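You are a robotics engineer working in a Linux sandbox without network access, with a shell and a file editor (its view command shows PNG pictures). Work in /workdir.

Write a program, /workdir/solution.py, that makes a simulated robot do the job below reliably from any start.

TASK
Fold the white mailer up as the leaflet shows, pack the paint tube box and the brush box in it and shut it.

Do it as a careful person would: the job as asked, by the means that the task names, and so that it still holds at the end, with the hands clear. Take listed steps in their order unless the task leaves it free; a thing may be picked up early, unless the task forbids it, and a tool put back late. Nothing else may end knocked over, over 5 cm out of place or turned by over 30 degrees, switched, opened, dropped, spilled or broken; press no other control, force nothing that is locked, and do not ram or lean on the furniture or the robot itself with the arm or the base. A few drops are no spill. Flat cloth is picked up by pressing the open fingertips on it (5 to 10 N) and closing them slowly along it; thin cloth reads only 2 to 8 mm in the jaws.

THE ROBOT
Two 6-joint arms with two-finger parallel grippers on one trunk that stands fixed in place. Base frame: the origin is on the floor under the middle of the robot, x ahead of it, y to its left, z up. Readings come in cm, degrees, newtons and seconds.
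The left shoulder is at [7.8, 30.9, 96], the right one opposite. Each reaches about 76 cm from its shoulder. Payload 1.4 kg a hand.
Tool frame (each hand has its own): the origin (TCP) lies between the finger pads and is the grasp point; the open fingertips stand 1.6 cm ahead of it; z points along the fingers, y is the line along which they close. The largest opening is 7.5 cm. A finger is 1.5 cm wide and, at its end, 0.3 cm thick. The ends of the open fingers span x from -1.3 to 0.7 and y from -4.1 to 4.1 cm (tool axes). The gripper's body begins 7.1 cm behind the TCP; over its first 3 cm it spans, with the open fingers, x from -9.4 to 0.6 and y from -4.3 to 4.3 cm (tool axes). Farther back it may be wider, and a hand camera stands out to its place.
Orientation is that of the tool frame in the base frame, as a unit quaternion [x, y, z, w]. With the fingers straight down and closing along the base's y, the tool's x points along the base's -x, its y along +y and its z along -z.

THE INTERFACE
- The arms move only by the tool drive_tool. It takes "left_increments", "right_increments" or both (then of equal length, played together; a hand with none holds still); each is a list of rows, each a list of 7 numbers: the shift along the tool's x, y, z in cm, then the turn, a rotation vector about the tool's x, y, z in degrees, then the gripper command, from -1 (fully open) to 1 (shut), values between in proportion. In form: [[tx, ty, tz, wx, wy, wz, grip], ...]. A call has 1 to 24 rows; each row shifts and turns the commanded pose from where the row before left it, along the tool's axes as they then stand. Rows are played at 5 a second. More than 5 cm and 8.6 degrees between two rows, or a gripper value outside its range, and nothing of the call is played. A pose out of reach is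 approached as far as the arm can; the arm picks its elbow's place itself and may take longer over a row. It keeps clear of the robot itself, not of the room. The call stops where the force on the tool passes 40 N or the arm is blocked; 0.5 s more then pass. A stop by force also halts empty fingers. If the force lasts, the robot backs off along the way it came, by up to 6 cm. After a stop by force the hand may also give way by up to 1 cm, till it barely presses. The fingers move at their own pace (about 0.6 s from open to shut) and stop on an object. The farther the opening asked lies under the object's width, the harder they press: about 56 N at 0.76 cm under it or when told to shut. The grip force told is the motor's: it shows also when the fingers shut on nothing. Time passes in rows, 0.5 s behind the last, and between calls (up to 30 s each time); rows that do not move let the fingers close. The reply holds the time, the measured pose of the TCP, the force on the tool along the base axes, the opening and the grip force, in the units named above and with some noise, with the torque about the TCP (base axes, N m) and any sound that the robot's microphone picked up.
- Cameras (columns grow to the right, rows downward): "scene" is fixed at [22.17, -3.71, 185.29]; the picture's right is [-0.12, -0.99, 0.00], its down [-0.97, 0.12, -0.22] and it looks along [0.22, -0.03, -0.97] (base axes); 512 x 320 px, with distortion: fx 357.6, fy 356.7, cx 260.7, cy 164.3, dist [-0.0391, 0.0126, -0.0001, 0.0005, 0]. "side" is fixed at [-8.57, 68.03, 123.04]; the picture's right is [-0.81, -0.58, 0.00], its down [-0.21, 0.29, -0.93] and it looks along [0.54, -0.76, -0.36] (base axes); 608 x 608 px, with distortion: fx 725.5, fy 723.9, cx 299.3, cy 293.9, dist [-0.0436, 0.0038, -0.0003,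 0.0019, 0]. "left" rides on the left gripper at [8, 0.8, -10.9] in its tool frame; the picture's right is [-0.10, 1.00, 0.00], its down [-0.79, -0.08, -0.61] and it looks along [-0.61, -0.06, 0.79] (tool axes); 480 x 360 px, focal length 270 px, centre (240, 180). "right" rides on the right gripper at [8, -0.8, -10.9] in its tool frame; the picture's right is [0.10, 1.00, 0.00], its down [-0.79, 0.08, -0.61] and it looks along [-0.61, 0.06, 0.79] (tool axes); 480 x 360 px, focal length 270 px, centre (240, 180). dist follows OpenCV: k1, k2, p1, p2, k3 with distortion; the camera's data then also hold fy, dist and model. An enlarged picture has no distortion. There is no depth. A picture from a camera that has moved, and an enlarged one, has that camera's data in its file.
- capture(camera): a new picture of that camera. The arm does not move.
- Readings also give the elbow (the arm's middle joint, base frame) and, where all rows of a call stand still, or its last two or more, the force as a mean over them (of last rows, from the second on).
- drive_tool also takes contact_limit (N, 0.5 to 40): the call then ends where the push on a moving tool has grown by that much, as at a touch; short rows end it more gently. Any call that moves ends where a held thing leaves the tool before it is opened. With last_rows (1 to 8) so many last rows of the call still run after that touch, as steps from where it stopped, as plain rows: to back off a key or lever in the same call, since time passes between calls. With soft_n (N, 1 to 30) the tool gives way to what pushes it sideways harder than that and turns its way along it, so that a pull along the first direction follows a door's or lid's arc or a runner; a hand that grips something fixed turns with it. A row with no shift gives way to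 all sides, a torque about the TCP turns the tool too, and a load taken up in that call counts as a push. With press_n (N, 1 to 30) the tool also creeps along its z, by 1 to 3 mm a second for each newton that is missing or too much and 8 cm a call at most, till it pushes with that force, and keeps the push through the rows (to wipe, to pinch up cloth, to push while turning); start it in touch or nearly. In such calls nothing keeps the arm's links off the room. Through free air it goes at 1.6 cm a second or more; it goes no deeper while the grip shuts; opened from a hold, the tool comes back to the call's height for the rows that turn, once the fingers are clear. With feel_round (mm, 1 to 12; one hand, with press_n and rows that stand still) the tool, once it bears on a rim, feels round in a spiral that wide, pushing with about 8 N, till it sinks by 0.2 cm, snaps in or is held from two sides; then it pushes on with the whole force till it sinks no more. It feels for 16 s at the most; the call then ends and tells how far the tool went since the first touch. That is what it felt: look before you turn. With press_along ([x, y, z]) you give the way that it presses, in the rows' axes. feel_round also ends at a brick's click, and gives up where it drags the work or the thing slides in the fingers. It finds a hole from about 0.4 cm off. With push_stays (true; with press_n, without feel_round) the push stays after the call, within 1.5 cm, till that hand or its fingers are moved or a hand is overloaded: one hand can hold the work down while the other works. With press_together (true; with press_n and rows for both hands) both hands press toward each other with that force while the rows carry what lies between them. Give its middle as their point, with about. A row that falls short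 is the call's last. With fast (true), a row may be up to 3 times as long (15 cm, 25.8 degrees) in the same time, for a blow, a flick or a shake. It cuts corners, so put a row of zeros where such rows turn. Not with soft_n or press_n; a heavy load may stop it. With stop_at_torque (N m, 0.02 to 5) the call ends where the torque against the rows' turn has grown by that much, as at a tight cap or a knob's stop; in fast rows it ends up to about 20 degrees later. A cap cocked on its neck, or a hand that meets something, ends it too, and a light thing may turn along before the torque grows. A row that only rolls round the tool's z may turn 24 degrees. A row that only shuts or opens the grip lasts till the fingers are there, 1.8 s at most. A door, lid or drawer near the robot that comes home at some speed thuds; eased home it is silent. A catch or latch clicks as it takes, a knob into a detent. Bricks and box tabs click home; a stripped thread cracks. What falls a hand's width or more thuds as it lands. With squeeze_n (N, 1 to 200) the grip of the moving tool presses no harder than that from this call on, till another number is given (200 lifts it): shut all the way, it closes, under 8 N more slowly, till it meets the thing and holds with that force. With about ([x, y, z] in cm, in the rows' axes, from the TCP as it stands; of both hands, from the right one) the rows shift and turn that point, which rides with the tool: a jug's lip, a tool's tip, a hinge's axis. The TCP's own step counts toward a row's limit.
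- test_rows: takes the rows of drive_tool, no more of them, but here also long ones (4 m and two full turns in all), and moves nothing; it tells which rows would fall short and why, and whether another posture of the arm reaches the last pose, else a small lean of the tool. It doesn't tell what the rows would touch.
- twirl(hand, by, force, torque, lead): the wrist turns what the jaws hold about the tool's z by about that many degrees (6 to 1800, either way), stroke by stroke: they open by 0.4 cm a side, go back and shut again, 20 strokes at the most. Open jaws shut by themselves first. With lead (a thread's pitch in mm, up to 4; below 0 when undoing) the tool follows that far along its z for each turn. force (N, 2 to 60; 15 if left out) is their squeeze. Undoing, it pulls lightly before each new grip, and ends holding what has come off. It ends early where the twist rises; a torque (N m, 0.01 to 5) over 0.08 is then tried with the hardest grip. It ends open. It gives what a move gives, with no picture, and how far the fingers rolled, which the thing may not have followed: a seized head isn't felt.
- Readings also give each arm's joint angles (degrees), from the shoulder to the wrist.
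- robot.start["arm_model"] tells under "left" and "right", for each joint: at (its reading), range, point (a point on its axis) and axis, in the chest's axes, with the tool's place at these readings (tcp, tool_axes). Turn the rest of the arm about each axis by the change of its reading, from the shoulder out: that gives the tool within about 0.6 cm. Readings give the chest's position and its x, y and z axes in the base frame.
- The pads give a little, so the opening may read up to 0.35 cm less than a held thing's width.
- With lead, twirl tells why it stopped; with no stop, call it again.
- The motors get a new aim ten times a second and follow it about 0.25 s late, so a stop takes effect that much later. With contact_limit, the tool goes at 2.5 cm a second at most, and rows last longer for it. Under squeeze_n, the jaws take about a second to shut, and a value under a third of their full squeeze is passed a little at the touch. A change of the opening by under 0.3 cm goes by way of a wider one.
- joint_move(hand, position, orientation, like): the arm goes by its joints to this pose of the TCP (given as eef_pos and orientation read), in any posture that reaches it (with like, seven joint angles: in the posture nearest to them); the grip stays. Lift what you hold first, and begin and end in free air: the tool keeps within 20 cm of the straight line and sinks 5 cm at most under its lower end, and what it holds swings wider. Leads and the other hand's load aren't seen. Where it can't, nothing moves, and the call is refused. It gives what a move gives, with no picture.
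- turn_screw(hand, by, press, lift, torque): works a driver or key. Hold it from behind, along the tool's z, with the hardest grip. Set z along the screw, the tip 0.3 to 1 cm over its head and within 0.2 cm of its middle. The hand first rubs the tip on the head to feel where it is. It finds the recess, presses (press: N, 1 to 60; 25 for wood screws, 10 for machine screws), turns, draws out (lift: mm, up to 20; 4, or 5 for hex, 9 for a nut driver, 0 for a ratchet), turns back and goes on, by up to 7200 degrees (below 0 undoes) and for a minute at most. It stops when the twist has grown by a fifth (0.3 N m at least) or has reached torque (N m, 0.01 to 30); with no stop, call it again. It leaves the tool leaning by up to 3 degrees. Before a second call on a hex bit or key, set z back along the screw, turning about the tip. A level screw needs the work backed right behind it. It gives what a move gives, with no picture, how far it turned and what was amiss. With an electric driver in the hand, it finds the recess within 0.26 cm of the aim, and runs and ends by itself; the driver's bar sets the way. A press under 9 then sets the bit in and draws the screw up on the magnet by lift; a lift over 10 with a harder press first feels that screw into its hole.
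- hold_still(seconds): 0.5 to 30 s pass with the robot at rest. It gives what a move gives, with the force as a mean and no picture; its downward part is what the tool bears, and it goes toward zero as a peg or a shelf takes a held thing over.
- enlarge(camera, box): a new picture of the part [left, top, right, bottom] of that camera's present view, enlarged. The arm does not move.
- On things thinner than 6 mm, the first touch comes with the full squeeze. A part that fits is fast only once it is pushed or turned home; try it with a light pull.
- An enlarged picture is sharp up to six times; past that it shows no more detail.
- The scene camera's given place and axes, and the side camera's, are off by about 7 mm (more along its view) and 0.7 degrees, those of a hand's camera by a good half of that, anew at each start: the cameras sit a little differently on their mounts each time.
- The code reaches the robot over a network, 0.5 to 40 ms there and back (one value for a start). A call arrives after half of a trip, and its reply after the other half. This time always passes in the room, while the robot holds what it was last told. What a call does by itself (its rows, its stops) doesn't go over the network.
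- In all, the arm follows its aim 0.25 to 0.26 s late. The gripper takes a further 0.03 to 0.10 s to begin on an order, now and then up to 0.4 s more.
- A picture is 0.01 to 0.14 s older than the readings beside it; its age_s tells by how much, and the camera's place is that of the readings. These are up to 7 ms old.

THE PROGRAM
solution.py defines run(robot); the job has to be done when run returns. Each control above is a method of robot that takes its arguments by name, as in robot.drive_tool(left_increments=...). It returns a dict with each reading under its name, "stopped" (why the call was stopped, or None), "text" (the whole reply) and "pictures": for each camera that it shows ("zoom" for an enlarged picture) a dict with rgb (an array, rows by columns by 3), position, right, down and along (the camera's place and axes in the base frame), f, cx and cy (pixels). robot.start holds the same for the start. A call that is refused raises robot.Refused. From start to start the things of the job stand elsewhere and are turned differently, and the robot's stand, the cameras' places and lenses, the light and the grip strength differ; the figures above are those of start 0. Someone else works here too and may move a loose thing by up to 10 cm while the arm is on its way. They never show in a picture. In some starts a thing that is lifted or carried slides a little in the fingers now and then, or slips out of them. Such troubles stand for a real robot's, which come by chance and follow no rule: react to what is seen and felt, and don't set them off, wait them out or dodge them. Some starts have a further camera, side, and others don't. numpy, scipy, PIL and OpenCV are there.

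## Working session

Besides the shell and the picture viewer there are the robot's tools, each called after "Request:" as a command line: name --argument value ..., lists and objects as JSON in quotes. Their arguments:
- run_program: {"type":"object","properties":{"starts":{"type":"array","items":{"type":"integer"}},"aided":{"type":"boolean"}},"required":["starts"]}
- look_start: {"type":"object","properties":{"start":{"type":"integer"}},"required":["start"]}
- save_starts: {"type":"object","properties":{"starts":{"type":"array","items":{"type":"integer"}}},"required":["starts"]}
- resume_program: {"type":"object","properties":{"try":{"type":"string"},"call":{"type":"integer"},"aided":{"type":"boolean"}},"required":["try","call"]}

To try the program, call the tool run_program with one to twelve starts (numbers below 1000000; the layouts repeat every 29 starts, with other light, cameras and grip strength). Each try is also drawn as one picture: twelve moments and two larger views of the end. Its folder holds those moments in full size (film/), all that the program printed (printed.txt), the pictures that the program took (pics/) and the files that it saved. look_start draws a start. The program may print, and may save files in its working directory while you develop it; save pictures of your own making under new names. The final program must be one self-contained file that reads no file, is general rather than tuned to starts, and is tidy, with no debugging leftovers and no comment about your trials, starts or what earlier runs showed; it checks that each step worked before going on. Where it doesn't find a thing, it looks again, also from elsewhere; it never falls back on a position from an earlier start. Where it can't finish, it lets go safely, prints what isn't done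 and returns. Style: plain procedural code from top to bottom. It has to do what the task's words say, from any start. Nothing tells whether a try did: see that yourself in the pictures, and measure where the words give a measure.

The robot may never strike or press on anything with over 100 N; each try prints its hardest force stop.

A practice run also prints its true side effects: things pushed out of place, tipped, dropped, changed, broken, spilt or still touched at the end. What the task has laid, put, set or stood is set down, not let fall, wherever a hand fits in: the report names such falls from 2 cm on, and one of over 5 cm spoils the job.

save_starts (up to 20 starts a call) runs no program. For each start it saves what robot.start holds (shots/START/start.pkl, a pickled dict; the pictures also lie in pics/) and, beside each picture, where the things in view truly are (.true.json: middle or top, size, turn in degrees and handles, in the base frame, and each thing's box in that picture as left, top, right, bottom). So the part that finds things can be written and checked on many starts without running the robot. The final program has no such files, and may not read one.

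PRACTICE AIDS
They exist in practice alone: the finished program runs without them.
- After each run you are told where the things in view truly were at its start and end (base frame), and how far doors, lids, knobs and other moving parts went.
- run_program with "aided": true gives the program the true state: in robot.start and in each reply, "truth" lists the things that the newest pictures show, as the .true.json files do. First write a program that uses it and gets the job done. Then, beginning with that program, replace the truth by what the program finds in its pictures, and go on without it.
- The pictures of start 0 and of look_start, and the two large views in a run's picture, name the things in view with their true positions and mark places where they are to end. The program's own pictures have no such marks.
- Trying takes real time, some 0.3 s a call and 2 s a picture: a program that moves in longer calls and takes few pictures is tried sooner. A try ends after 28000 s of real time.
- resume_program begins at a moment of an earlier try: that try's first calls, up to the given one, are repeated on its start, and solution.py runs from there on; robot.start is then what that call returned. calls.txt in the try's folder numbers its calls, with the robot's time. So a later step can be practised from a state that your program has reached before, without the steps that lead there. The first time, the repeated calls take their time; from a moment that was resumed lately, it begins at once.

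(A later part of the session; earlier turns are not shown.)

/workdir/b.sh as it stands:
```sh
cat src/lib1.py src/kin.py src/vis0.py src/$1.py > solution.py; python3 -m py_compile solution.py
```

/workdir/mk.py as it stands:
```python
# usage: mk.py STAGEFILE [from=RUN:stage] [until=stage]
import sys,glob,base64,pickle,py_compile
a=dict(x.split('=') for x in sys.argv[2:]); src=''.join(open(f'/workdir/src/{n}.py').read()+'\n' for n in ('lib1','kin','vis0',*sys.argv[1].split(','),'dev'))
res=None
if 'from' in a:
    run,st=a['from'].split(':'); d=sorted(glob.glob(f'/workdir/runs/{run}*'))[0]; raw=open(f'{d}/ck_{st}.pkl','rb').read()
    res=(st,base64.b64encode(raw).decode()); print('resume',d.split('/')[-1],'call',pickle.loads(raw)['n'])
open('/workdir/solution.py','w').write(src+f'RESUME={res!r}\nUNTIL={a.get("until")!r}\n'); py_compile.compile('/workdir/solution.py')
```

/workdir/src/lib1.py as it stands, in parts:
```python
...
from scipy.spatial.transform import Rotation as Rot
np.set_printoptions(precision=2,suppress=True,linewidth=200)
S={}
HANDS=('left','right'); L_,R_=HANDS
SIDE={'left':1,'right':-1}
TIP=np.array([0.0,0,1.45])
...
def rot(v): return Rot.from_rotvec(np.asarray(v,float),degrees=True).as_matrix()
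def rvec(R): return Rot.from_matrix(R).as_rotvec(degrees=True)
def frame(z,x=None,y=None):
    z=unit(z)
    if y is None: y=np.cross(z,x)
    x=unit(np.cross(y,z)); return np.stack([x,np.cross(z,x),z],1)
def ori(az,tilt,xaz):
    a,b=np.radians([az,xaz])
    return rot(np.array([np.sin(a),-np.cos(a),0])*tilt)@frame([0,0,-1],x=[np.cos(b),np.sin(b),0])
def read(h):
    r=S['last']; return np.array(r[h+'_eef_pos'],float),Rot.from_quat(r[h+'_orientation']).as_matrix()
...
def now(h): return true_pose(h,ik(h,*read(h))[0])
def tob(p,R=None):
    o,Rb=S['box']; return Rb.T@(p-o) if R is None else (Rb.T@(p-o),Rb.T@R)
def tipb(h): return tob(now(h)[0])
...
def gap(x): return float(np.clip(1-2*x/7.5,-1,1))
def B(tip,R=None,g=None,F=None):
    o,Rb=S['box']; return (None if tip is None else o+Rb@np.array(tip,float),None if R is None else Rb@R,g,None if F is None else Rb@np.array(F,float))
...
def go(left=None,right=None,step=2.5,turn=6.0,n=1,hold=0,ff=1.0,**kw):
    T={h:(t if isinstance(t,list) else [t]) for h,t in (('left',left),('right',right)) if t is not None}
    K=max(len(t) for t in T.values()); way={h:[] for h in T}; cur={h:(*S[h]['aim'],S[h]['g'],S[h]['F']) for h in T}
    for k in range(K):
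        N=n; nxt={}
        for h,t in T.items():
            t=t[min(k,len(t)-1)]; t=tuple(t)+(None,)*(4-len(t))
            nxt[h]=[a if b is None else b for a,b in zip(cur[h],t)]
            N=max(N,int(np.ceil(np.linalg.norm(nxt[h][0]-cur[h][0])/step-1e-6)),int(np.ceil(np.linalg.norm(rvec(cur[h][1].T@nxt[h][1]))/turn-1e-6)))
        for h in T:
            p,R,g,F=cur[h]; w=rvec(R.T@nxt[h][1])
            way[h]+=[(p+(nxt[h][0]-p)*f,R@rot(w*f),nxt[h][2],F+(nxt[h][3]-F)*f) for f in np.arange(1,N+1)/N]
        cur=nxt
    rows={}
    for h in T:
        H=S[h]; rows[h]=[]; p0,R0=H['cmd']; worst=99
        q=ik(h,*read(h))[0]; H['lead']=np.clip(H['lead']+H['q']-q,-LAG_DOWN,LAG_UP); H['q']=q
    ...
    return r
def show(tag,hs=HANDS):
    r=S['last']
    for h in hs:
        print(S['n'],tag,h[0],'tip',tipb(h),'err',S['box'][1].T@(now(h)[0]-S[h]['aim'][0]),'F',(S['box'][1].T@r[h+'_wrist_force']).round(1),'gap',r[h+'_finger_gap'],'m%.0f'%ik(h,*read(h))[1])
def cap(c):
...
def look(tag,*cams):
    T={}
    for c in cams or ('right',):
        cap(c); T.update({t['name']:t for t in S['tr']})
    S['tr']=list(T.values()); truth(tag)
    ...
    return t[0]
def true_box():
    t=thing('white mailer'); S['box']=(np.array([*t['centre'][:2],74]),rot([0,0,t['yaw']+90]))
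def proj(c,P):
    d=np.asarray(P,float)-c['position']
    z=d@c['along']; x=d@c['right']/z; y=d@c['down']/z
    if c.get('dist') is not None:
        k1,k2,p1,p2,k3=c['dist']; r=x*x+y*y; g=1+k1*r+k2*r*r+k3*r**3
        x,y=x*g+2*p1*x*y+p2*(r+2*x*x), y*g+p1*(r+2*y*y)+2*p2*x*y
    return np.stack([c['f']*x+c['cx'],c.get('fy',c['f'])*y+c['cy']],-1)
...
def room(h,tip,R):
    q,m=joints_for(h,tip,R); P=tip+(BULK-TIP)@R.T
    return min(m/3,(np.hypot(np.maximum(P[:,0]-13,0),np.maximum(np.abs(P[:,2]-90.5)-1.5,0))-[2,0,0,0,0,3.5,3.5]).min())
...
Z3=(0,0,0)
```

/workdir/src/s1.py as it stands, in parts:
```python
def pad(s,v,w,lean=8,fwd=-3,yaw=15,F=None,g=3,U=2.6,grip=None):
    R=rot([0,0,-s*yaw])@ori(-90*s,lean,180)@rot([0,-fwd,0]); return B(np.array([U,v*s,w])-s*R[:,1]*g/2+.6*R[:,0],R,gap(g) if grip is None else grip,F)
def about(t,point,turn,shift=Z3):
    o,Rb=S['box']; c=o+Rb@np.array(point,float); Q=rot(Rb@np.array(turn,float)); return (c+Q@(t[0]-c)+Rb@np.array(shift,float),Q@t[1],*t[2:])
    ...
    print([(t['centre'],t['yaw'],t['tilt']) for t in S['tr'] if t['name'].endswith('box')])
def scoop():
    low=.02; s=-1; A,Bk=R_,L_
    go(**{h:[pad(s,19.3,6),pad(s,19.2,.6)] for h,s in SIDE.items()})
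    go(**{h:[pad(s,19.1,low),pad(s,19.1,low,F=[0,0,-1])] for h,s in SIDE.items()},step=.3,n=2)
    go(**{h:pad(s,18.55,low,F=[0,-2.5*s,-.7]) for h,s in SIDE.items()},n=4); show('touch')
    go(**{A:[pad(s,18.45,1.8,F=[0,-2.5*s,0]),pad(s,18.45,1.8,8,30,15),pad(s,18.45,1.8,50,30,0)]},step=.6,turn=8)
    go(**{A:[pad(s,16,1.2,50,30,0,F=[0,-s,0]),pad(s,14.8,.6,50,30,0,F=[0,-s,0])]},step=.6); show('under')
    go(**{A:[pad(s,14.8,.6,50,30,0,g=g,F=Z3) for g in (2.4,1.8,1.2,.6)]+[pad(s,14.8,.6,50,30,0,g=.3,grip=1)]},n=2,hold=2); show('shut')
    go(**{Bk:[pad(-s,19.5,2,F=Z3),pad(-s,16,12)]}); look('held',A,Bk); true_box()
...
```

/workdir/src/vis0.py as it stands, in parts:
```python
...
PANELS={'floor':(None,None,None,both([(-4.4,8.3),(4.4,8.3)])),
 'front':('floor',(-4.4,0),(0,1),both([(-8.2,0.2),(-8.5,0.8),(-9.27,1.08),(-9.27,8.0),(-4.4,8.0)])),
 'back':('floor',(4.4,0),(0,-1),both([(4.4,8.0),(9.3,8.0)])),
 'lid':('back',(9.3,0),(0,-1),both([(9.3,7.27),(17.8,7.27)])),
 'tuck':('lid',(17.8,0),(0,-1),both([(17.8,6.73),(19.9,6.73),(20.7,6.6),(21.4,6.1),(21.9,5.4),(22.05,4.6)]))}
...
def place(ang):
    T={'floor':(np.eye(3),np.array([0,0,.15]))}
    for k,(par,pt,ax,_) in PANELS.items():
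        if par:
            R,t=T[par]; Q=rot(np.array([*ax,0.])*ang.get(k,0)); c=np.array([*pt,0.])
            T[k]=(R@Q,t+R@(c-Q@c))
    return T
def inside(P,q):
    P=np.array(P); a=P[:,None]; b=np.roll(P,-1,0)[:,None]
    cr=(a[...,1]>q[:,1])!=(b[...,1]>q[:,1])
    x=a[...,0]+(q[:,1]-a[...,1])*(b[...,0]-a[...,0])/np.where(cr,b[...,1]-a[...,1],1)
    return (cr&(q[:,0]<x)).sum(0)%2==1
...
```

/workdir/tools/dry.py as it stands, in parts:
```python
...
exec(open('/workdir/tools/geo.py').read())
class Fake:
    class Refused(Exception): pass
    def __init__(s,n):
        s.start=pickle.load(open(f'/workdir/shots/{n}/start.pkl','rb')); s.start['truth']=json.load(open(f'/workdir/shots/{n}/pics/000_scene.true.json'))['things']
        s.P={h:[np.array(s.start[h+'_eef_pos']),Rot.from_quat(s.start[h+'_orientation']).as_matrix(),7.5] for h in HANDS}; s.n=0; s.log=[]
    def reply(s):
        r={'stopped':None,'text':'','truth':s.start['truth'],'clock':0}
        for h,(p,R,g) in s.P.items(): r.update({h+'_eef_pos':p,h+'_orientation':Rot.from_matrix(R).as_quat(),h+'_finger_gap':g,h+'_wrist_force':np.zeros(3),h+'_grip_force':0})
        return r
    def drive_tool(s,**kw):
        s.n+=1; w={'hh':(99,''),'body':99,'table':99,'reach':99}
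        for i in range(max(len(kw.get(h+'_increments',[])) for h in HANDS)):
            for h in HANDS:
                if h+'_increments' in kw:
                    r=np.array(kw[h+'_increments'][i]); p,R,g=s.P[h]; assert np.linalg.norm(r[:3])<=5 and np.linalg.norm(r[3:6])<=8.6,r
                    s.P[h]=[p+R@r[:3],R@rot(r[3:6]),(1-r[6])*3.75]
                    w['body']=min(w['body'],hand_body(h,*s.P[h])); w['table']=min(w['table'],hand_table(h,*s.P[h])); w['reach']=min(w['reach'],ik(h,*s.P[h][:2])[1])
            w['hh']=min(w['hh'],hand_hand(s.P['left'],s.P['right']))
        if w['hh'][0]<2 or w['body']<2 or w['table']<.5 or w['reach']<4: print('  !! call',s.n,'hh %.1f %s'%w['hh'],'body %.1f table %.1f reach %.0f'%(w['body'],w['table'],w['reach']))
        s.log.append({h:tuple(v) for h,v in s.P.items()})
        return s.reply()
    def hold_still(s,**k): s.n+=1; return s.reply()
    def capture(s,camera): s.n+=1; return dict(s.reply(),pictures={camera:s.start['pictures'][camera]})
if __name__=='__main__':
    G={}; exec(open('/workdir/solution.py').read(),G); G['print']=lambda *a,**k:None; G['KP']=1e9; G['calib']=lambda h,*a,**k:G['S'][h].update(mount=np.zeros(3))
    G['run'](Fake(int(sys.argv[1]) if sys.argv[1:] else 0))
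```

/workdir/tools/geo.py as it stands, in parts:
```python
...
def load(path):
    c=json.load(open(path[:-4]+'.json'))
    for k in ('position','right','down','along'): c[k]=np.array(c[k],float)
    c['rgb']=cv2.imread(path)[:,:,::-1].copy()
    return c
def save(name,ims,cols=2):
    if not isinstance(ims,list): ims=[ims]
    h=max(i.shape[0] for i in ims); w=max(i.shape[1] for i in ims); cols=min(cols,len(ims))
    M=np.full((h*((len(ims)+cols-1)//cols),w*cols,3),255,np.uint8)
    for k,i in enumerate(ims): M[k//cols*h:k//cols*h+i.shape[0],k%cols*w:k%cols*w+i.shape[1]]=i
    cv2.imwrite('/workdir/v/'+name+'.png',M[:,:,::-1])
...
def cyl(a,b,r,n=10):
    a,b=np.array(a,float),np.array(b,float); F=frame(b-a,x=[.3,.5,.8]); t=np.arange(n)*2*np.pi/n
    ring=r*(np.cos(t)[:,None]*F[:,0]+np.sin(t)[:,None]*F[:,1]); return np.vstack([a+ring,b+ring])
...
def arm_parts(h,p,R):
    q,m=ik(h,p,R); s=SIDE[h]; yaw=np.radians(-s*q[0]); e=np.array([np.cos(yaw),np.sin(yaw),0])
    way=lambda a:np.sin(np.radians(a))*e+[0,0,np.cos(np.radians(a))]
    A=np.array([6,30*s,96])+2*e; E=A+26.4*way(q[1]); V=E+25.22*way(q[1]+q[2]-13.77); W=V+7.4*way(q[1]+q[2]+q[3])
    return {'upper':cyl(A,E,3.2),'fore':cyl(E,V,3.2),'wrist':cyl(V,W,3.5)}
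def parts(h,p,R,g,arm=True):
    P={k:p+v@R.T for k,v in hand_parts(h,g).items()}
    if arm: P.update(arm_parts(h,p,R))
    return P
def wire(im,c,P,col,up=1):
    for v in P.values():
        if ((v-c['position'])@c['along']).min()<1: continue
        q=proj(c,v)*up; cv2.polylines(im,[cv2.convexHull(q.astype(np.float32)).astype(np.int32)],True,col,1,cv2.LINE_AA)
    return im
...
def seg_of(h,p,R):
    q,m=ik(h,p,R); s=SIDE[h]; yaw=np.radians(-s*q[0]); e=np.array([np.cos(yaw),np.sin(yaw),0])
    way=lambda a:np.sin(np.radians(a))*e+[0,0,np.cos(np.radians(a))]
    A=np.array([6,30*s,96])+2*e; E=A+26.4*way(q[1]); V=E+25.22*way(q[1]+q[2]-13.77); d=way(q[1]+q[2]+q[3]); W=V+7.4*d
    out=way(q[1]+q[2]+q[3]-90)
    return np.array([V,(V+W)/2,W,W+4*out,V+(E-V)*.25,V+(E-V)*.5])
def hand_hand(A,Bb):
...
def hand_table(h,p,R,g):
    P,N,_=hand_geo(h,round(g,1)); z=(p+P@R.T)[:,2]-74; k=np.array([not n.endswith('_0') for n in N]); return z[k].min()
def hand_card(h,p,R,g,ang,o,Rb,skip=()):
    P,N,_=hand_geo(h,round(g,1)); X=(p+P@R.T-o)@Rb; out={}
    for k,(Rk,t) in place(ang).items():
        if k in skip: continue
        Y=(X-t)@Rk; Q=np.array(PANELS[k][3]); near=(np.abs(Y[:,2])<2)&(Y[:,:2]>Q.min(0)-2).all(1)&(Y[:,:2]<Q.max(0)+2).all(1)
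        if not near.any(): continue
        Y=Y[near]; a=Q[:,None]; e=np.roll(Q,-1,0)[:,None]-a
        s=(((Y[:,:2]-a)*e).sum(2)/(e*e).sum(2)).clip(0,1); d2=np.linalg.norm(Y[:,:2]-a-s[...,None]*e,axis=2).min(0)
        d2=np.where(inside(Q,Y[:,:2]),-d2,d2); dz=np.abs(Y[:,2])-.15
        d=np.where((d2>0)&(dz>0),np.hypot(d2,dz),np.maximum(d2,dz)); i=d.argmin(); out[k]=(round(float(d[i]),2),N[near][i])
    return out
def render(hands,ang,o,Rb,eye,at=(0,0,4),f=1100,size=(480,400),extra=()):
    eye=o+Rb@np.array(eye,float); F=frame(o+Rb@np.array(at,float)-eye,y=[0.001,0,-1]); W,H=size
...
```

View /workdir/v/a.png

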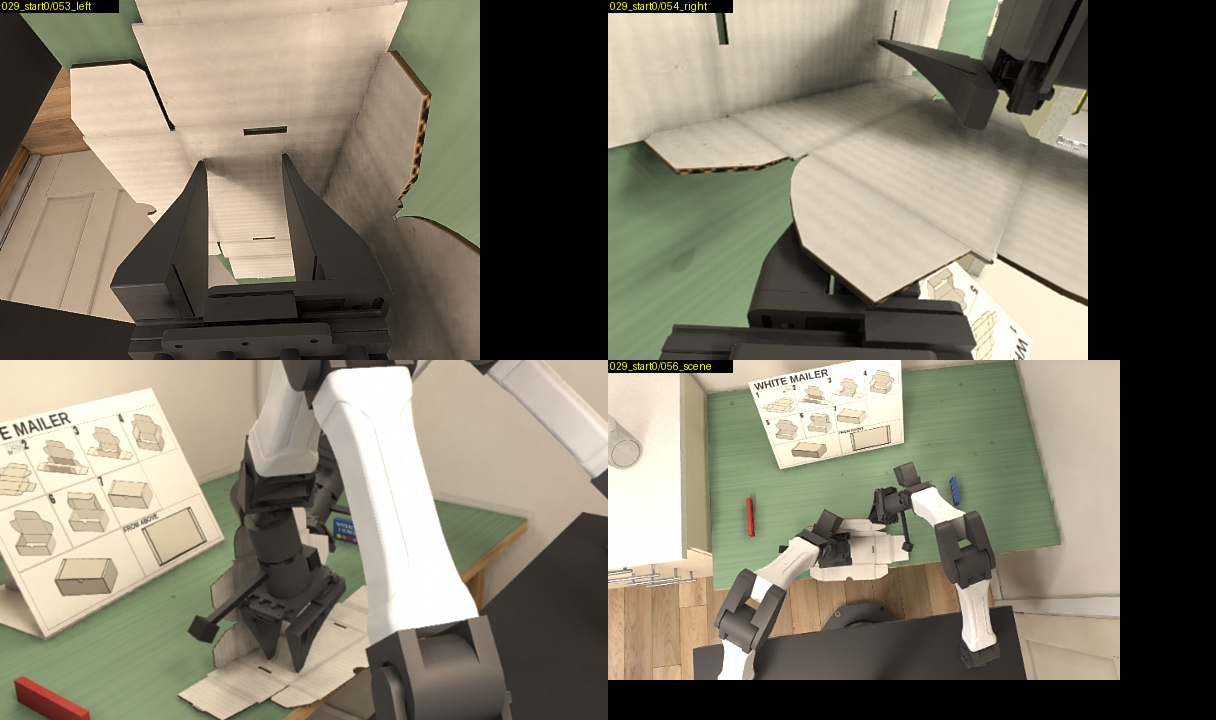

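```bash
cd /workdir; cat > /tmp/a.py <<'E'
exec(open('tools/geo.py').read())
K=pickle.load(open('runs/029_start0/ck_lid_up.pkl','rb')); S.update(K)
ims=[]
for f,box,up in (('056_scene',(150,80,400,260),3),('055_side',(130,100,480,450),1.6)):
    c=load(f'runs/029_start0/pics/{f}.png'); im=cv2.resize(c['rgb'],None,fx=up,fy=up,interpolation=cv2.INTER_CUBIC); im=(255*(im/255)**.6).astype(np.uint8)
    for h in HANDS:
        tip,R=K[h]['aim']; p=tip-R@TIP
        wire(im,c,{k:v for k,v in parts(h,p,R,(1-K[h]['g'])*3.75).items() if k in('body','motor','cam')},(255,255,0),up)
        for w in seg_of(h,p,R):
            q=proj(c,w)*up; cv2.circle(im,(int(q[0]),int(q[1])),int(3.6*c['f']/((w-c['position'])@c['along'])*up),(255,0,0),1)
    ims.append(im[int(box[1]*up):int(box[3]*up),int(box[0]*up):int(box[2]*up)])
save('a',ims)
E
python3 /tmp/a.py
```

```text
(no output)
```

View /workdir/v/a.png

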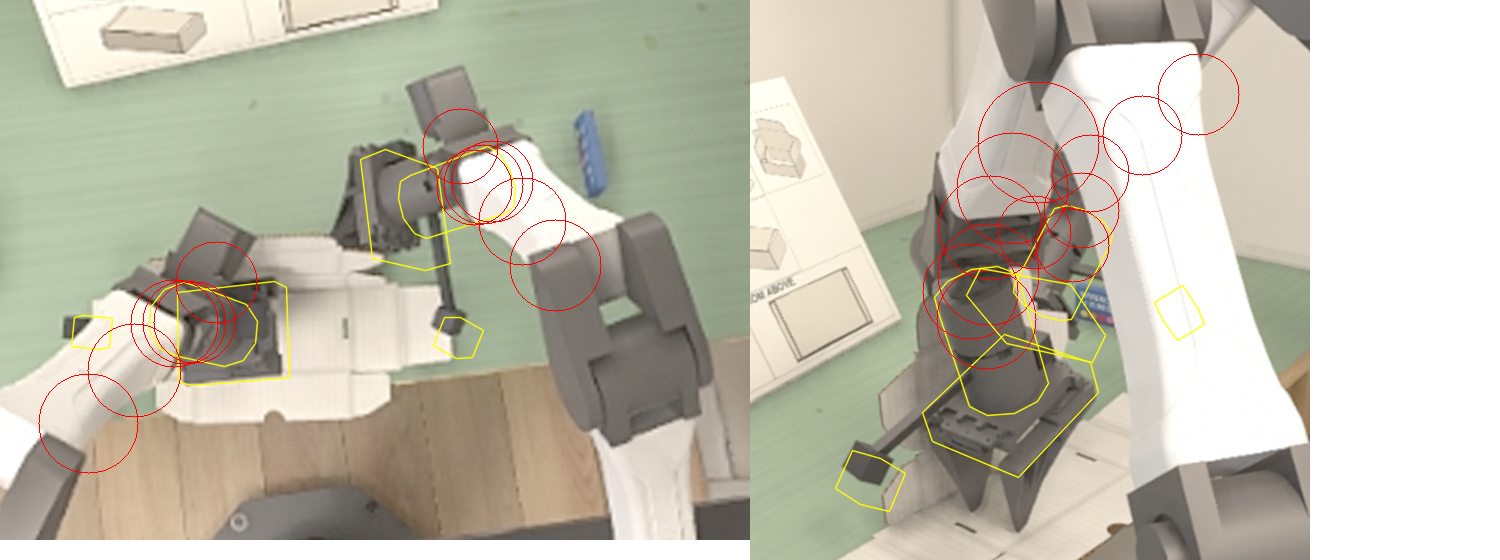

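```bash
cd /workdir; python3 - <<'E'
s=open('tools/geo.py').read()
s=s.replace("W,W+4*out,","W,W+4*out,W+7.5*out,")
s=s.replace("    return out\ndef render","""    W=(seg_of(h,p,R)-o)@Rb
    for k,(Rk,t) in place(ang).items():
        if k in skip: continue
        Y=(W-t)@Rk; Q=np.array(PANELS[k][3]); a=Q[:,None]; e=np.roll(Q,-1,0)[:,None]-a
        s=(((Y[:,:2]-a)*e).sum(2)/(e*e).sum(2)).clip(0,1); d2=np.linalg.norm(Y[:,:2]-a-s[...,None]*e,axis=2).min(0)
        d=np.hypot(np.where(inside(Q,Y[:,:2]),0,d2),Y[:,2]).min()-3.6
        if d<out.get(k,(2,))[0]: out[k]=(round(float(d),2),'wrist')
    return {k:(v[0],str(v[1])) for k,v in out.items()}
def check(tag,ang,x=44,yaw=0,y=0,lim=1.5,**T):
    o,Rb=np.array([x,y,74.]),rot([0,0,yaw]); P={}; s=tag
    for h,(tip,R,g) in T.items():
        S[h]={'cal':np.zeros(12)}; R=Rb@R; tip=o+Rb@np.array(tip,float); P[h]=(tip-R@TIP,R,g)
        s+=' | %s room %.1f tab %.1f '%(h[0],room(h,tip,R),hand_table(h,*P[h]))+' '.join('%s:%.1f(%s)'%(k,*v) for k,v in hand_card(h,*P[h],ang,o,Rb).items() if v[0]<lim)
    if len(P)==2: s+=' | hh %.1f %s'%hand_hand(P['left'],P['right'])
    print(s); return P,ang,o,Rb
def render""")
s=s.replace("'wrist':cyl(V,W,3.5)}","'wrist':cyl(V,W,3.5),'block':cyl(W,W+10.5*way(q[1]+q[2]+q[3]-90),3.2)}")
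open('tools/geo.py','w').write(s)
E
cat > /tmp/a.py <<'E'
exec(open('tools/geo.py').read())
def polar(side,r,a,v,off=0):
    a=np.radians(a); return np.array([side*(4.4+r*np.cos(a)+off*np.sin(a)),v,.15+r*np.sin(a)-off*np.cos(a)])
F=lambda s,lean,f:ori(-90*s,lean,180)@rot([0,-f,0])
for x in (29,36,42):
  for lean,az in ((40,-90),(40,-75),(45,-90)):
    check('press %d %d %d'%(x,lean,az),{'back':100},x=x,left=([-1.8,6,.3],ori(az,lean,az+180),4),right=(polar(1,14.7,100,-5.3,.7),F(-1,50,-5),0))
print()
for az,lean in ((45,45),(30,45),(60,45),(0,40)):
  for a in (15,50,95):
    check('front %d %d a%d'%(az,lean,a),{'back':50,'front':a},left=([1,5.5,.3],ori(-90,40,90),4),right=(polar(-1,3.8,a,-4,.9),ori(az,lean,az+180),0))
print()
for a in (50,90,120,150):
    check('ofront %d'%a,{'back':50,'front':a},left=(polar(-1,4,a,4.5,.5),ori(-60,35,120),0))
for a in (50,70,90,120,150):
    check('oback %d'%a,{'back':a,'front':85},left=(polar(1,4.3,a,5.5,.75),F(1,45,0),0))
E
python3 /tmp/a.py
```

```text
press 29 40 -90 | l room 9.9 tab 1.7 floor:-0.1(f+1_0) front:0.3(f-1_0) lid:-0.1(f+1_3) tuck:-0.1(body) fearL:1.1(f-1_0) outerL:1.2(f+1_0) wingL:-0.1(body) | r room 10.2 tab 15.7 lid:1.2(f-1_0) tuck:-0.1(f-1_0) | hh 8.5 body/f+1_0
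press 29 40 -75 | l room 7.9 tab 1.7 floor:-0.1(f+1_0) front:0.2(f-1_0) lid:-0.1(f+1_2) tuck:-0.1(body) fearL:1.5(f-1_0) outerL:0.7(f+1_0) wingL:-0.1(body) | r room 10.2 tab 15.7 lid:1.2(f-1_0) tuck:-0.1(f-1_0) | hh 8.4 body/f+1_0
press 29 45 -90 | l room 8.9 tab 1.5 floor:-0.1(f+1_0) front:0.3(f-1_0) lid:-0.1(f+1_3) tuck:-0.0(body) fearL:1.0(f-1_0) outerL:1.0(f+1_0) wingL:-0.1(body) | r room 10.2 tab 15.7 lid:1.2(f-1_0) tuck:-0.1(f-1_0) | hh 9.2 f+1_2/f+1_0
press 36 40 -90 | l room 15.3 tab 1.7 floor:-0.1(f+1_0) front:0.3(f-1_0) lid:-0.1(f+1_3) tuck:-0.1(body) fearL:1.1(f-1_0) outerL:1.2(f+1_0) wingL:-0.1(body) | r room 12.9 tab 15.7 lid:1.2(f-1_0) tuck:-0.1(f-1_0) | hh 8.5 body/f+1_0
press 36 40 -75 | l room 12.9 tab 1.7 floor:-0.1(f+1_0) front:0.2(f-1_0) lid:-0.1(f+1_2) tuck:-0.1(body) fearL:1.5(f-1_0) outerL:0.7(f+1_0) wingL:-0.1(body) | r room 12.9 tab 15.7 lid:1.2(f-1_0) tuck:-0.1(f-1_0) | hh 8.4 body/f+1_0
press 36 45 -90 | l room 14.4 tab 1.5 floor:-0.1(f+1_0) front:0.3(f-1_0) lid:-0.1(f+1_3) tuck:-0.0(body) fearL:1.0(f-1_0) outerL:1.0(f+1_0) wingL:-0.1(body) | r room 12.9 tab 15.7 lid:1.2(f-1_0) tuck:-0.1(f-1_0) | hh 9.2 f+1_2/f+1_0
press 42 40 -90 | l room 17.4 tab 1.7 floor:-0.1(f+1_0) front:0.3(f-1_0) lid:-0.1(f+1_3) tuck:-0.1(body) fearL:1.1(f-1_0) outerL:1.2(f+1_0) wingL:-0.1(body) | r room 12.6 tab 15.7 lid:1.2(f-1_0) tuck:-0.1(f-1_0) | hh 8.5 body/f+1_0
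press 42 40 -75 | l room 17.7 tab 1.7 floor:-0.1(f+1_0) front:0.2(f-1_0) lid:-0.1(f+1_2) tuck:-0.1(body) fearL:1.5(f-1_0) outerL:0.7(f+1_0) wingL:-0.1(body) | r room 12.6 tab 15.7 lid:1.2(f-1_0) tuck:-0.1(f-1_0) | hh 8.4 body/f+1_0
press 42 45 -90 | l room 15.8 tab 1.5 floor:-0.1(f+1_0) front:0.3(f-1_0) lid:-0.1(f+1_3) tuck:-0.0(body) fearL:1.0(f-1_0) outerL:1.0(f+1_0) wingL:-0.1(body) | r room 12.6 tab 15.7 lid:1.2(f-1_0) tuck:-0.1(f-1_0) | hh 9.2 f+1_2/f+1_0

front 45 45 a15 | l room 17.2 tab 1.7 floor:-0.1(f+1_0) back:1.0(f+1_0) | r room 11.1 tab 1.5 front:-0.1(f-1_0) | hh 5.3 f-1_2/f+1_3
front 45 45 a50 | l room 17.2 tab 1.7 floor:-0.1(f+1_0) back:1.0(f+1_0) | r room 11.6 tab 3.7 front:-0.1(f-1_0) | hh 5.7 body/f+1_3
front 45 45 a95 | l room 17.2 tab 1.7 floor:-0.1(f+1_0) front:1.4(f-1_1) back:1.0(f+1_0) fearL:1.2(f-1_2) | r room 13.5 tab 5.2 front:0.3(f-1_0) | hh 5.2 body/f+1_3
front 30 45 a15 | l room 17.2 tab 1.7 floor:-0.1(f+1_0) back:1.0(f+1_0) | r room 10.6 tab 1.5 front:-0.1(f-1_0) | hh 4.9 f-1_2/f+1_3
front 30 45 a50 | l room 17.2 tab 1.7 floor:-0.1(f+1_0) back:1.0(f+1_0) | r room 11.4 tab 3.7 front:-0.1(f-1_0) | hh 4.8 body/f+1_3
front 30 45 a95 | l room 17.2 tab 1.7 floor:-0.1(f+1_0) front:1.4(f-1_1) back:1.0(f+1_0) fearL:1.2(f-1_2) | r room 12.6 tab 5.2 front:0.3(f-1_0) | hh 4.7 body/f+1_3
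front 60 45 a15 | l room 17.2 tab 1.7 floor:-0.1(f+1_0) back:1.0(f+1_0) | r room 11.8 tab 1.5 front:-0.1(f+1_0) fearR:1.3(f-1_1) | hh 5.3 f-1_2/f+1_3
front 60 45 a50 | l room 17.2 tab 1.7 floor:-0.1(f+1_0) back:1.0(f+1_0) | r room 12.4 tab 3.7 front:-0.1(f-1_0) | hh 6.1 body/f+1_3
front 60 45 a95 | l room 17.2 tab 1.7 floor:-0.1(f+1_0) front:1.4(f-1_1) back:1.0(f+1_0) fearL:1.2(f-1_2) | r room 14.4 tab 5.2 front:0.4(f-1_0) | hh 6.1 body/f+1_3
front 0 40 a15 | l room 17.2 tab 1.7 floor:-0.1(f+1_0) back:1.0(f+1_0) | r room 10.5 tab 1.6 front:-0.1(f+1_0) | hh 2.9 f-1_2/body
front 0 40 a50 | l room 17.2 tab 1.7 floor:-0.1(f+1_0) back:1.0(f+1_0) | r room 9.3 tab 3.9 front:-0.1(f+1_0) | hh 3.5 f-1_3/body
front 0 40 a95 | l room 17.2 tab 1.7 floor:-0.1(f+1_0) front:1.4(f-1_1) back:1.0(f+1_0) fearL:1.2(f-1_2) | r room 10.3 tab 5.4 front:0.3(f+1_0) | hh 3.3 f-1_3/body

ofront 50 | l room 15.3 tab 4.4 front:-0.1(f+1_0)
ofront 90 | l room 17.2 tab 5.7 front:-0.1(f+1_0)
ofront 120 | l room 19.3 tab 5.4 front:0.1(f+1_0)
ofront 150 | l room 20.5 tab 4.1 front:0.1(f+1_0)
oback 50 | l room 12.4 tab 4.2 back:-0.1(f+1_0) lid:-0.1(f-1_0) bearL:0.7(f+1_1) wingL:-0.1(f+1_2)
oback 70 | l room 14.9 tab 5.2 back:-0.1(f+1_0) lid:-0.1(f-1_0) bearL:0.8(f+1_0) wingL:-0.1(f-1_1)
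oback 90 | l room 14.9 tab 5.7 back:-0.0(f+1_0) lid:-0.0(f-1_1) bearL:1.1(f+1_0) wingL:-0.0(f-1_3)
oback 120 | l room 14.9 tab 5.5 back:-0.0(f+1_0) lid:0.2(f+1_0) bearL:1.3(f+1_0) wingL:0.6(f+1_0)
oback 150 | l room 15.0 tab 4.2 back:0.1(f+1_0) lid:0.2(f+1_0) wingL:1.0(f+1_0)
```

```bash
cd /workdir; python3 - <<'E'
s=open('src/lib1.py').read()
s=s.replace("def show(tag","""def settle(h,times=2,axes=np.eye(3),limit=6):
    for _ in range(times):
        e=axes.T@axes@(S[h]['aim'][0]-now(h)[0])
        if np.linalg.norm(e)<.08: break
        go(**{h:(None,None,None,S[h]['F']+np.clip(2.5*e,-limit/times,limit/times))},n=2)
def show(tag""")
open('src/lib1.py','w').write(s)
s=open('src/s1.py').read()
s=s[:s.index('def scoop')]+'''def sides():
    s=S['s']; return s,HANDS[::s][0],HANDS[::s][1]
def flank(s,lean,fwd): return ori(-90*s,lean,180)@rot([0,-fwd,0])
def inner(s,a,fwd,g=.3,grip=None,d=1.1,U=2.6):
    a=np.radians(a); R=flank(s,90-np.degrees(a),fwd)
    return B(np.array([U,s*(13.7+d*np.cos(a)),.15+d*np.sin(a)])+.6*R[:,0],R,gap(g) if grip is None else grip,Z3)
def scoop():
    S['s']=-1; s,A,Bk=sides(); low=.02
    go(**{h:[pad(s,19.3,6),pad(s,19.2,.6)] for h,s in SIDE.items()})
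    go(**{h:[pad(s,19.1,low),pad(s,19.1,low,F=[0,0,-1])] for h,s in SIDE.items()},step=.3,n=2)
    go(**{h:pad(s,18.55,low,F=[0,-2.5*s,-.7]) for h,s in SIDE.items()},n=4); show('touch')
    go(**{A:[pad(s,18.45,1.8,F=[0,-2.5*s,0]),pad(s,18.45,1.8,8,30,15),pad(s,18.45,1.8,50,30,0)]},step=.6,turn=8)
    go(**{A:[pad(s,16,1.2,50,30,0,F=[0,-s,0]),pad(s,14.8,.6,50,30,0,F=[0,-s,0])]},step=.6); show('under')
    go(**{A:[pad(s,14.8,.6,50,30,0,g=g,F=Z3) for g in (2.4,1.8,1.2,.6)]+[pad(s,14.8,.6,50,30,0,g=.3,grip=1)]},n=2,hold=2); show('shut')
    go(**{Bk:[pad(-s,19.5,2,F=Z3),pad(-s,16,12)]}); look('held',A,Bk); true_box()
    S['grip']=tob(*now(A))
def held(a=0,g=1): 
    s=S['s']; return about(B(*S['grip'],g,Z3),[0,13.7*s,.15],[a*s,0,0])
def carry(o,yaw):
    S['box']=(np.array([*o,74.]),rot([0,0,yaw]))
def press(h,u,v,g,R,N=10,high=7):
    go(**{h:[B([u,v,high],R,gap(g),Z3),B([u,v,.8])]}); go(**{h:B([u,v,.25],F=[0,0,-N])},n=4); show('press',[h])
def let_go():
    s,A,Bk=sides(); t=held(-8,gap(3)); go(**{A:held(-8)}); go(**{A:t},n=3); go(**{A:[about(t,Z3,Z3,[0,5.5*s,.3]),about(t,Z3,Z3,[0,6*s,6])]})
def regrip(fwd):
    s,A,Bk=sides(); t=lambda v,w,g,grip=None:pad(s,v,w,52,fwd,0,Z3,g,1.5,grip)
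    go(**{A:[t(20.5,7,4),t(19.5,.4,4),t(15.8,.3,4)]}); show('under',[A])
    go(**{A:[t(15.8-.6*f,.3+.85*f,4-3.7*f) for f in (.25,.5,.75)]+[t(15.2,1.15,.3,1)]},n=2,hold=2); show('shut',[A]); look('regripped',A,Bk); true_box(); S['grip']=tob(*now(A))
def crease():
    s,A,Bk=sides()
    go(**{A:held(35)}); show('steep',[A]); look('steep',A,Bk)
    path=[about(held(35),[4.4,0,0],[0,b,0],[0,0,-.3*b/45]) for b in np.linspace(0,45,5)]
    go(**{A:path},hold=5); show('up',[A]); look('up',A,Bk)
    go(**{A:path[::-1]}); carry([38,-4],0); go(**{A:held(0)}); look('down',A,Bk); true_box()
    press(Bk,-1.8,-6*s,4,ori(90*s,40,-90*s)); look('pressed',A,Bk); true_box(); let_go(); look('free',A,Bk); true_box()
def tangent(side,a,T): a=np.radians(a); return T*np.array([-side*np.sin(a),0,np.cos(a)])
def lid_up():
    s,A,Bk=sides()
    go(**{A:[B([19.5,12*s,6],flank(s,50,15),1),B([19.5,9*s,.4]),B([19.5,5.3*s,.4])]}); show('under',[A])
    def at(a,T): return B(polar(1,14.7,a,5.3*s,.2+1.3*np.cos(np.radians(a))+.55*np.sin(np.radians(a))),flank(s,50,15-20*min(1,a/70)),1,tangent(1,a,T))
    go(**{A:[at(a,1.5) for a in np.linspace(10,92,10)]},hold=10); show('raised',[A]); look('raised',A,Bk)
    go(**{A:[at(a,0) for a in np.linspace(92,30,6)]}); go(**{A:B([17,17*s,8])}); look('free',A,Bk); true_box()
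def move():
    s,A,Bk=sides(); regrip(0)
    go(**{Bk:[B([-1.8,-6*s,1],F=Z3),B([-2,-10*s,10])]}); carry([44,-2],0); go(**{A:held(15),Bk:B([-2,-14*s,14],ori(90*s,25,-90*s))}); look('moved',A,Bk); true_box()
    path=[about(held(15),[-4.4,0,0],[0,-b,0],[0,0,-.5*b/45]) for b in np.linspace(0,45,5)]
    go(**{Bk:B([-2,-20*s,18])});go(**{A:path},hold=5); show('down',[A]); look('nose down',A,Bk)
    go(**{A:path[::-1]+[held(0)]}); look('flat',A,Bk); true_box()
    press(Bk,1,-5.5*s,4,ori(90*s,40,-90*s)); look('pressed',A,Bk); true_box(); let_go(); look('free',A,Bk); true_box()
def front_up():
    s,A,Bk=sides(); R=ori(-30*s,50,180-30*s)
    go(**{A:[B([-11,5*s,6],R,1),B([-10.3,4*s,.3])]}); show('front',[A]); look('before',A,Bk)
    go(**{A:[B(polar(-1,4,a,4*s,.5),R,1,tangent(-1,a,2.5)) for a in np.linspace(10,105,10)]},hold=5,step=.7); show('raised',[A]); look('raised',A,Bk)
    go(**{A:[B(polar(-1,4,a,4*s,.5),R,1,Z3) for a in np.linspace(105,35,5)]+[B([-12,12*s,8])]}); look('free',A,Bk); true_box()
STAGES=[start,park,scoop,crease,lid_up,move,front_up]
'''
open('src/s1.py','w').write(s)
E
python3 mk.py s1 from=029:park; sed -i 's/^def true_box():/def true_box():\n    if S.get("dry"): return/' src/lib1.py; sed -i "s/G\['KP'\]=1e9;/G['KP']=1e9; G['RESUME']=None; G['S']['dry']=0; tb=G['true_box']; G['true_box']=lambda:(tb(),G['S'].update(dry=1)); G['checkpoint']=lambda n:print('==',n);/" tools/dry.py;  python3 mk.py s1 from=029:park; python3 tools/dry.py 0 2>&1 | tail -20
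```

```text
resume 029_start0 call 8
resume 029_start0 call 8
== start
== park
== scoop
  !! call 32 hh 12.3 f+1_0/f-1_0 body 11.4 table 0.3 reach 35
  !! call 33 hh 11.8 f-1_0/f+1_0 body 11.3 table -0.2 reach 35
  !! call 34 hh 12.9 f-1_0/f+1_0 body 11.1 table -0.6 reach 28
== crease
== lid_up
  !! call 66 hh 15.9 f+1_1/f+1_0 body 21.1 table 0.0 reach 21
== move
  !! call 69 hh 6.6 body/f+1_3 body 3.8 table 0.4 reach 20
  !! call 72 hh 4.3 f-1_2/f+1_2 body 4.7 table 0.5 reach 24
== front_up
```

Request:
resume_program --try "029_start0" --call 8 --aided true

```text
start 0: the program crashed; ended at 68 s after 41 calls; force stops 0; side effects: mailer is still touched; mailer right inner is still touched; picture: runs/030_start0/film.png
truly, at the start (base frame, cm): white mailer middle [41.1, -4.9, 74.1], turned -91.0 degrees; paint tube box middle [55.9, -25.3, 76.0], turned -133.0 degrees; white mailer inside top [41.5, -4.9, 74.3], turned -91.0 degrees; brush box middle [56.6, 11.4, 75.5], turned -61.0 degrees; white mailer right inner wall middle [40.9, -21.2, 74.1], turned to 0.0 degrees (shut 90.0, open 0.0); white mailer left inner wall middle [41.3, 11.4, 74.1], turned to -0.0 degrees (shut 90.0, open 0.0); white mailer left wall top middle [41.2, 8.7, 74.1], turned to -0.0 degrees (shut 90.0, open 0.0); white mailer right wall top middle [40.9, -18.5, 74.1], turned to -0.0 degrees (shut 90.0, open 0.0)
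truly, at the end (base frame, cm): white mailer middle [40.5, -3.9, 74.1], turned -100.0 degrees; paint tube box middle [53.3, -36.4, 76.0], turned -180.0 degrees; white mailer inside top [40.9, -4.0, 74.3], turned -100.0 degrees; brush box middle [53.5, 28.2, 75.5], turned -1.0 degrees; white mailer right inner wall middle [37.7, -19.3, 76.2], turned to -0.1 degrees (shut 90.0, open 0.0); white mailer right wall top middle [38.1, -17.2, 74.5], turned to 36.4 degrees (shut 90.0, open 0.0); white mailer left outer wall middle [42.4, 6.7, 74.2], turned to 0.7 degrees (shut 90.0, open 0.0); white mailer right outer wall middle [38.6, -14.6, 74.2], turned to 1.8 degrees (shut 90.0, open 0.0); white mailer left front ear middle [35.7, 6.9, 74.2], turned to 1.2 degrees (shut 90.0, open 0.0); white mailer left wall top middle [42.9, 9.4, 74.2], turned to 0.1 degrees (shut 90.0, open 0.0); white mailer right back ear middle [45.4, -14.8, 74.2], turned to 0.0 degrees (shut 90.0, open 0.0); white mailer front wall middle [33.8, -2.7, 74.2], turned to 1.3 degrees (shut 90.0, open 0.0); white mailer left back ear middle [48.8, 4.6, 74.3], turned to 1.2 degrees (shut 90.0, open 0.0); white mailer left inner wall middle [43.4, 12.1, 74.3], turned to 0.1 degrees (shut 90.0, open 0.0); white mailer right front ear middle [32.2, -12.5, 74.2], turned to 1.2 degrees (shut 90.0, open 0.0); white mailer back wall middle [47.3, -5.2, 74.2], turned to 1.6 degrees (shut 90.0, open 0.0)
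truly, parts that move: white mailer right inner wall turns from 90 (shut) to 0 (open) degrees: 0 at the start, -0.4 to 6.5 on the way, -0.1 at the end; white mailer left inner wall turns from 90 (shut) to 0 (open) degrees: -0 at the start, -0 to 0.2 on the way, 0.1 at the end; white mailer left wall top turns from 90 (shut) to 0 (open) degrees: -0 at the start, -0 to 0.4 on the way, 0.1 at the end; white mailer right wall top turns from 90 (shut) to 0 (open) degrees: -0 at the start, -0 to 75.5 on the way, 36.4 at the end; white mailer left lid wing turns from 90 (shut) to 0 (open) degrees: 0 at the start, 0 to 0.8 on the way, 0.8 at the end; white mailer left back ear turns from 90 (shut) to 0 (open) degrees: 0 at the start, 0 to 1.3 on the way, 1.2 at the end; white mailer right lid wing turns from 90 (shut) to 0 (open) degrees: 0 at the start, 0 to 1.2 on the way, 1.1 at the end; white mailer right back ear turns from 90 (shut) to 0 (open) degrees: 0 at the start, 0 to 0 on the way, 0 at the end
3.26   1.07] err [0.08 0.12 0.23] F [-0.9  1.6  1.1] gap 0.24 m44
20 steep front=1 Lbe=1 Rin=5 Rout=4 Rtop=65 [([40.1, -5.4, 74.2], -91.0, 1)]
21 up r tip [  4.52 -13.26   1.61] err [0.13 0.12 0.71] F [-2.2 -1.1  2.6] gap 0.24 m24
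23 up back=16 Lbe=1 Lfe=1 Rin=4 Rwing=1 Rout=-1 Rtop=74 [([42.8, -5.1, 76.9], -96.0, 25)]
27 down back=2 Lbe=1 Lfe=1 Rfe=1 Rin=1 Rwing=1 Rout=-2 Rtop=40 [([40.7, -3.9, 75.1], -98.0, 7)]
29 press l tip [-1.87  6.1   0.54] err [-0.07  0.1   0.29] F [-1.7  0.7 11.9] gap 4.02 m52
31 pressed back=2 front=3 Lbe=1 Lfe=1 Lout=1 Rfe=1 Rin=0 Rout=1 Rtop=37 [([40.5, -4.0, 74.4], -100.0, 3)]
36 free back=2 front=1 Lbe=1 Lfe=1 Lwing=1 Lout=1 Rout=1 Rtop=31 [([40.1, -4.0, 74.1], -103.0, 0)]
== crease at call 36, t=50
37 under r tip [20.01 -6.27  0.32] err [ 0.51 -0.97 -0.08] F [-0.4 -2.2  1.3] gap 0.02 m49
38 raised r tip [ 3.64 -5.26 14.87] err [-0.95  0.04 -0.  ] F [ 1.3 -0.2 -0.3] gap 0.02 m39
40 raised back=2 front=1 Lbe=1 Lfe=1 Lwing=1 Lout=1 lid=0 [([40.5, -3.9, 74.1], -100.0, 0)]
44 free back=2 front=1 Lbe=1 Lfe=1 Lwing=1 Lout=1 lid=0 Rwing=1 [([40.5, -3.9, 74.1], -100.0, 0)]
== lid_up at call 44, t=62
45 under r tip [  0.7  -14.58   1.88] err [-0.2  -0.01  0.  ] F [-0.  -0.3 -0.5] gap 4.01 m36
46 shut r tip [  0.99 -14.98   1.41] err [0.09 0.12 0.14] F [-1.5  2.1  0.3] gap 0.23 m36
48 regripped back=2 front=1 Lbe=1 Lfe=1 Lout=1 Rfe=1 Rout=2 Rtop=36 [([40.5, -3.9, 74.1], -100.0, 0)]
Traceback (most recent call last):
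  File "solution.py", line 399, in run
    f(); checkpoint(f.__name__)
    ~^^
  File "solution.py", line 377, in move
    go(**{Bk:[B([-1.8,-6*s,1],F=Z3),B([-2,-10*s,10])]}); carry([44,-2],0); go(**{A:held(15),Bk:B([-2,-14*s,14],ori(90*s,25,-90*s))}); look('moved',A,Bk); true_box()
    ~~^^^^^^^^^^^^^^^^^^^^^^^^^^^^^^^^^^^^^^^^^^^^^^^^^
  File "solution.py", line 73, in go
    r=S['last']=S['robot'].drive_tool(**{h+'_increments':rows[h][i:i+24] for h in T},**kw); S['n']+=1
                ~~~~~~~~~~~~~~~~~~~~~^^^^^^^^^^^^^^^^^^^^^^^^^^^^^^^^^^^^^^^^^^^^^^^^^^^^^
Refused: row 1 steps farther than a row can; nothing moved
```

```bash
cd /workdir; python3 - <<'E'
s=open('src/lib1.py').read()
s=s.replace("N=max(N,int(np.ceil(np.linalg.norm(nxt[h][0]-cur[h][0])/step-1e-6)),","N=max(N,int(np.ceil(np.linalg.norm(nxt[h][0]-cur[h][0])/step+np.linalg.norm(nxt[h][3]-cur[h][3])/3-1e-6)),")
s=s.replace("'gap',r[h+'_finger_gap'],","'dR',S['box'][1].T@rvec(now(h)[1]@S[h]['aim'][1].T).round(0),'gap',r[h+'_finger_gap'],r[h+'_grip_force'],")
s=s.replace("np.set_printoptions(precision=2,","np.set_printoptions(precision=1,")
open('src/lib1.py','w').write(s)
s=open('tools/dry.py').read()
s=s.replace("print('  !! call',s.n,","print('  !!',where(),")
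s=s.replace("class Fake:","""def where():
    f=sys._getframe()
    while f and not (f.f_back and f.f_back.f_code.co_name=='run'): f=f.f_back
    return '%s:%d'%(f.f_code.co_name,f.f_lineno-f.f_code.co_firstlineno)
class Fake:""")
open('tools/dry.py','w').write(s)
s=open('src/s1.py').read()
s=s[:s.index('def regrip')]+'''def crease():
    s,A,Bk=sides()
    path=[about(held(),[4.4,0,0],[0,b,0],[0,0,-.3*b/45]) for b in np.linspace(0,45,5)]
    go(**{A:path},hold=5); show('up',[A]); look('up',A,Bk)
    go(**{A:path[::-1]}); carry([39,-4],0); go(**{A:held(0)}); look('down',A,Bk); true_box()
    press(Bk,-1.8,-6*s,4,ori(90*s,40,-90*s)); look('pressed',A,Bk); true_box(); let_go(); look('free',A,Bk); true_box()
def tangent(side,a,T): a=np.radians(a); return T*np.array([-side*np.sin(a),0,np.cos(a)])
def lifter(s,a,r,v,g,lean=50,fwd=0,T=0,drop=0,grip=None):
    z=flank(s,lean,fwd)[:,2]; R=frame(z,y=-s*tangent(1,a,1))
    off=.15+(6.73-v)*.83*np.cos(np.radians(a))+drop
    return B(polar(1,r,a,v*s,off)-s*R[:,1]*g/2,R,gap(g) if grip is None else grip,tangent(1,a,T))
def lid_up():
    s,A,Bk=sides(); t=lifter(s,10,14.7,5.3,3,50,15,0,1.1)
    go(**{A:[about(t,Z3,Z3,[0,7*s,6]),about(t,Z3,Z3,[0,3.5*s,0]),t]}); show('under',[A])
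    go(**{A:[lifter(s,a,14.7,5.3,3,50,15*max(0,1-a/50),1.5) for a in np.linspace(10,88,10)]}); show('raised',[A]); look('raised',A,Bk)
    go(**{A:[lifter(s,90,14,4,3,30,0,1.5),lifter(s,90,11,1.5,3,30,0,1.5)]})
    go(**{A:[lifter(s,90,11,1.5,g,30,0,1.5) for g in (2,1)]+[lifter(s,90,11,1.5,.3,30,0,1.5,0,1)]},n=2,hold=2); show('gripped',[A]); look('gripped',A,Bk); true_box()
    S['grip']=(np.array([4.4,tipb(A)[1],tipb(A)[2]]),tob(*S[A]['aim'])[1]); print(S['grip'][0])
def lid_at(wall,lid,F=Z3,shift=Z3):
    t=about(B(*S['grip'],1,F),[4.4,0,5.02],[0,90-lid,0]); return about(t,Z3,Z3,polar(1,4.87,wall,0)-[4.4,0,5.02]+shift)
def zfold():
    s,A,Bk=sides()
    go(**{A:lid_at(90,90,[-2,0,-7])},n=3); go(**{Bk:[B([-1.8,-6*s,1],F=Z3),B([-3,-12*s,8]),B([-4,-20*s,14],ori(90*s,30,-90*s),-1)]}); look('alone',A,Bk)
    for a,l in ((110,105),(130,115),(150,115)):
        b=np.radians(a); go(**{A:lid_at(a,l,tangent(1,a,3+(a-110)*.06)-(6-(a-110)*.1)*np.array([np.cos(b),0,np.sin(b)]))},n=5); show('fold',[A]); look('fold',A,Bk)
    settle(A,3,np.array([[0,0,1.]])); show('fold',[A]); look('fold',A,Bk); S['robot'].hold_still(seconds=15); S['n']+=1; look('fold',A,Bk)
    go(**{A:[lid_at(120,95),lid_at(90,75)]},n=3); show('back',[A]); look('back',A,Bk)
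    go(**{A:lid_at(90,70,shift=[0,0,4])}); look('lifted',A,Bk,'side')
STAGES=[start,park,scoop,crease,lid_up,zfold]
'''
open('src/s1.py','w').write(s)
E
python3 mk.py s1; python3 tools/dry.py 0 2>&1 | tail -20; cat runs/029_start0/calls.txt | head -12
```

```text
== start
== park
== scoop
  !! crease:5 hh 12.3 f+1_0/f-1_0 body 12.4 table 0.3 reach 35
  !! crease:5 hh 11.8 f-1_0/f+1_0 body 12.1 table -0.2 reach 36
  !! crease:5 hh 12.9 f-1_0/f+1_0 body 12.1 table -0.6 reach 29
== crease
== lid_up
  !! zfold:7 hh 10.1 f+1_2/f+1_3 body 28.9 table 14.1 reach -3
== zfold
1 5.2 s drive_tool
2 6.1 s drive_tool
3 8.4 s drive_tool
4 11.6 s drive_tool
5 12.7 s drive_tool
6 13.9 s drive_tool
7 15.2 s drive_tool
8 15.3 s capture
9 18.1 s drive_tool
10 19.4 s drive_tool
11 20.8 s drive_tool
12 24.2 s drive_tool
```

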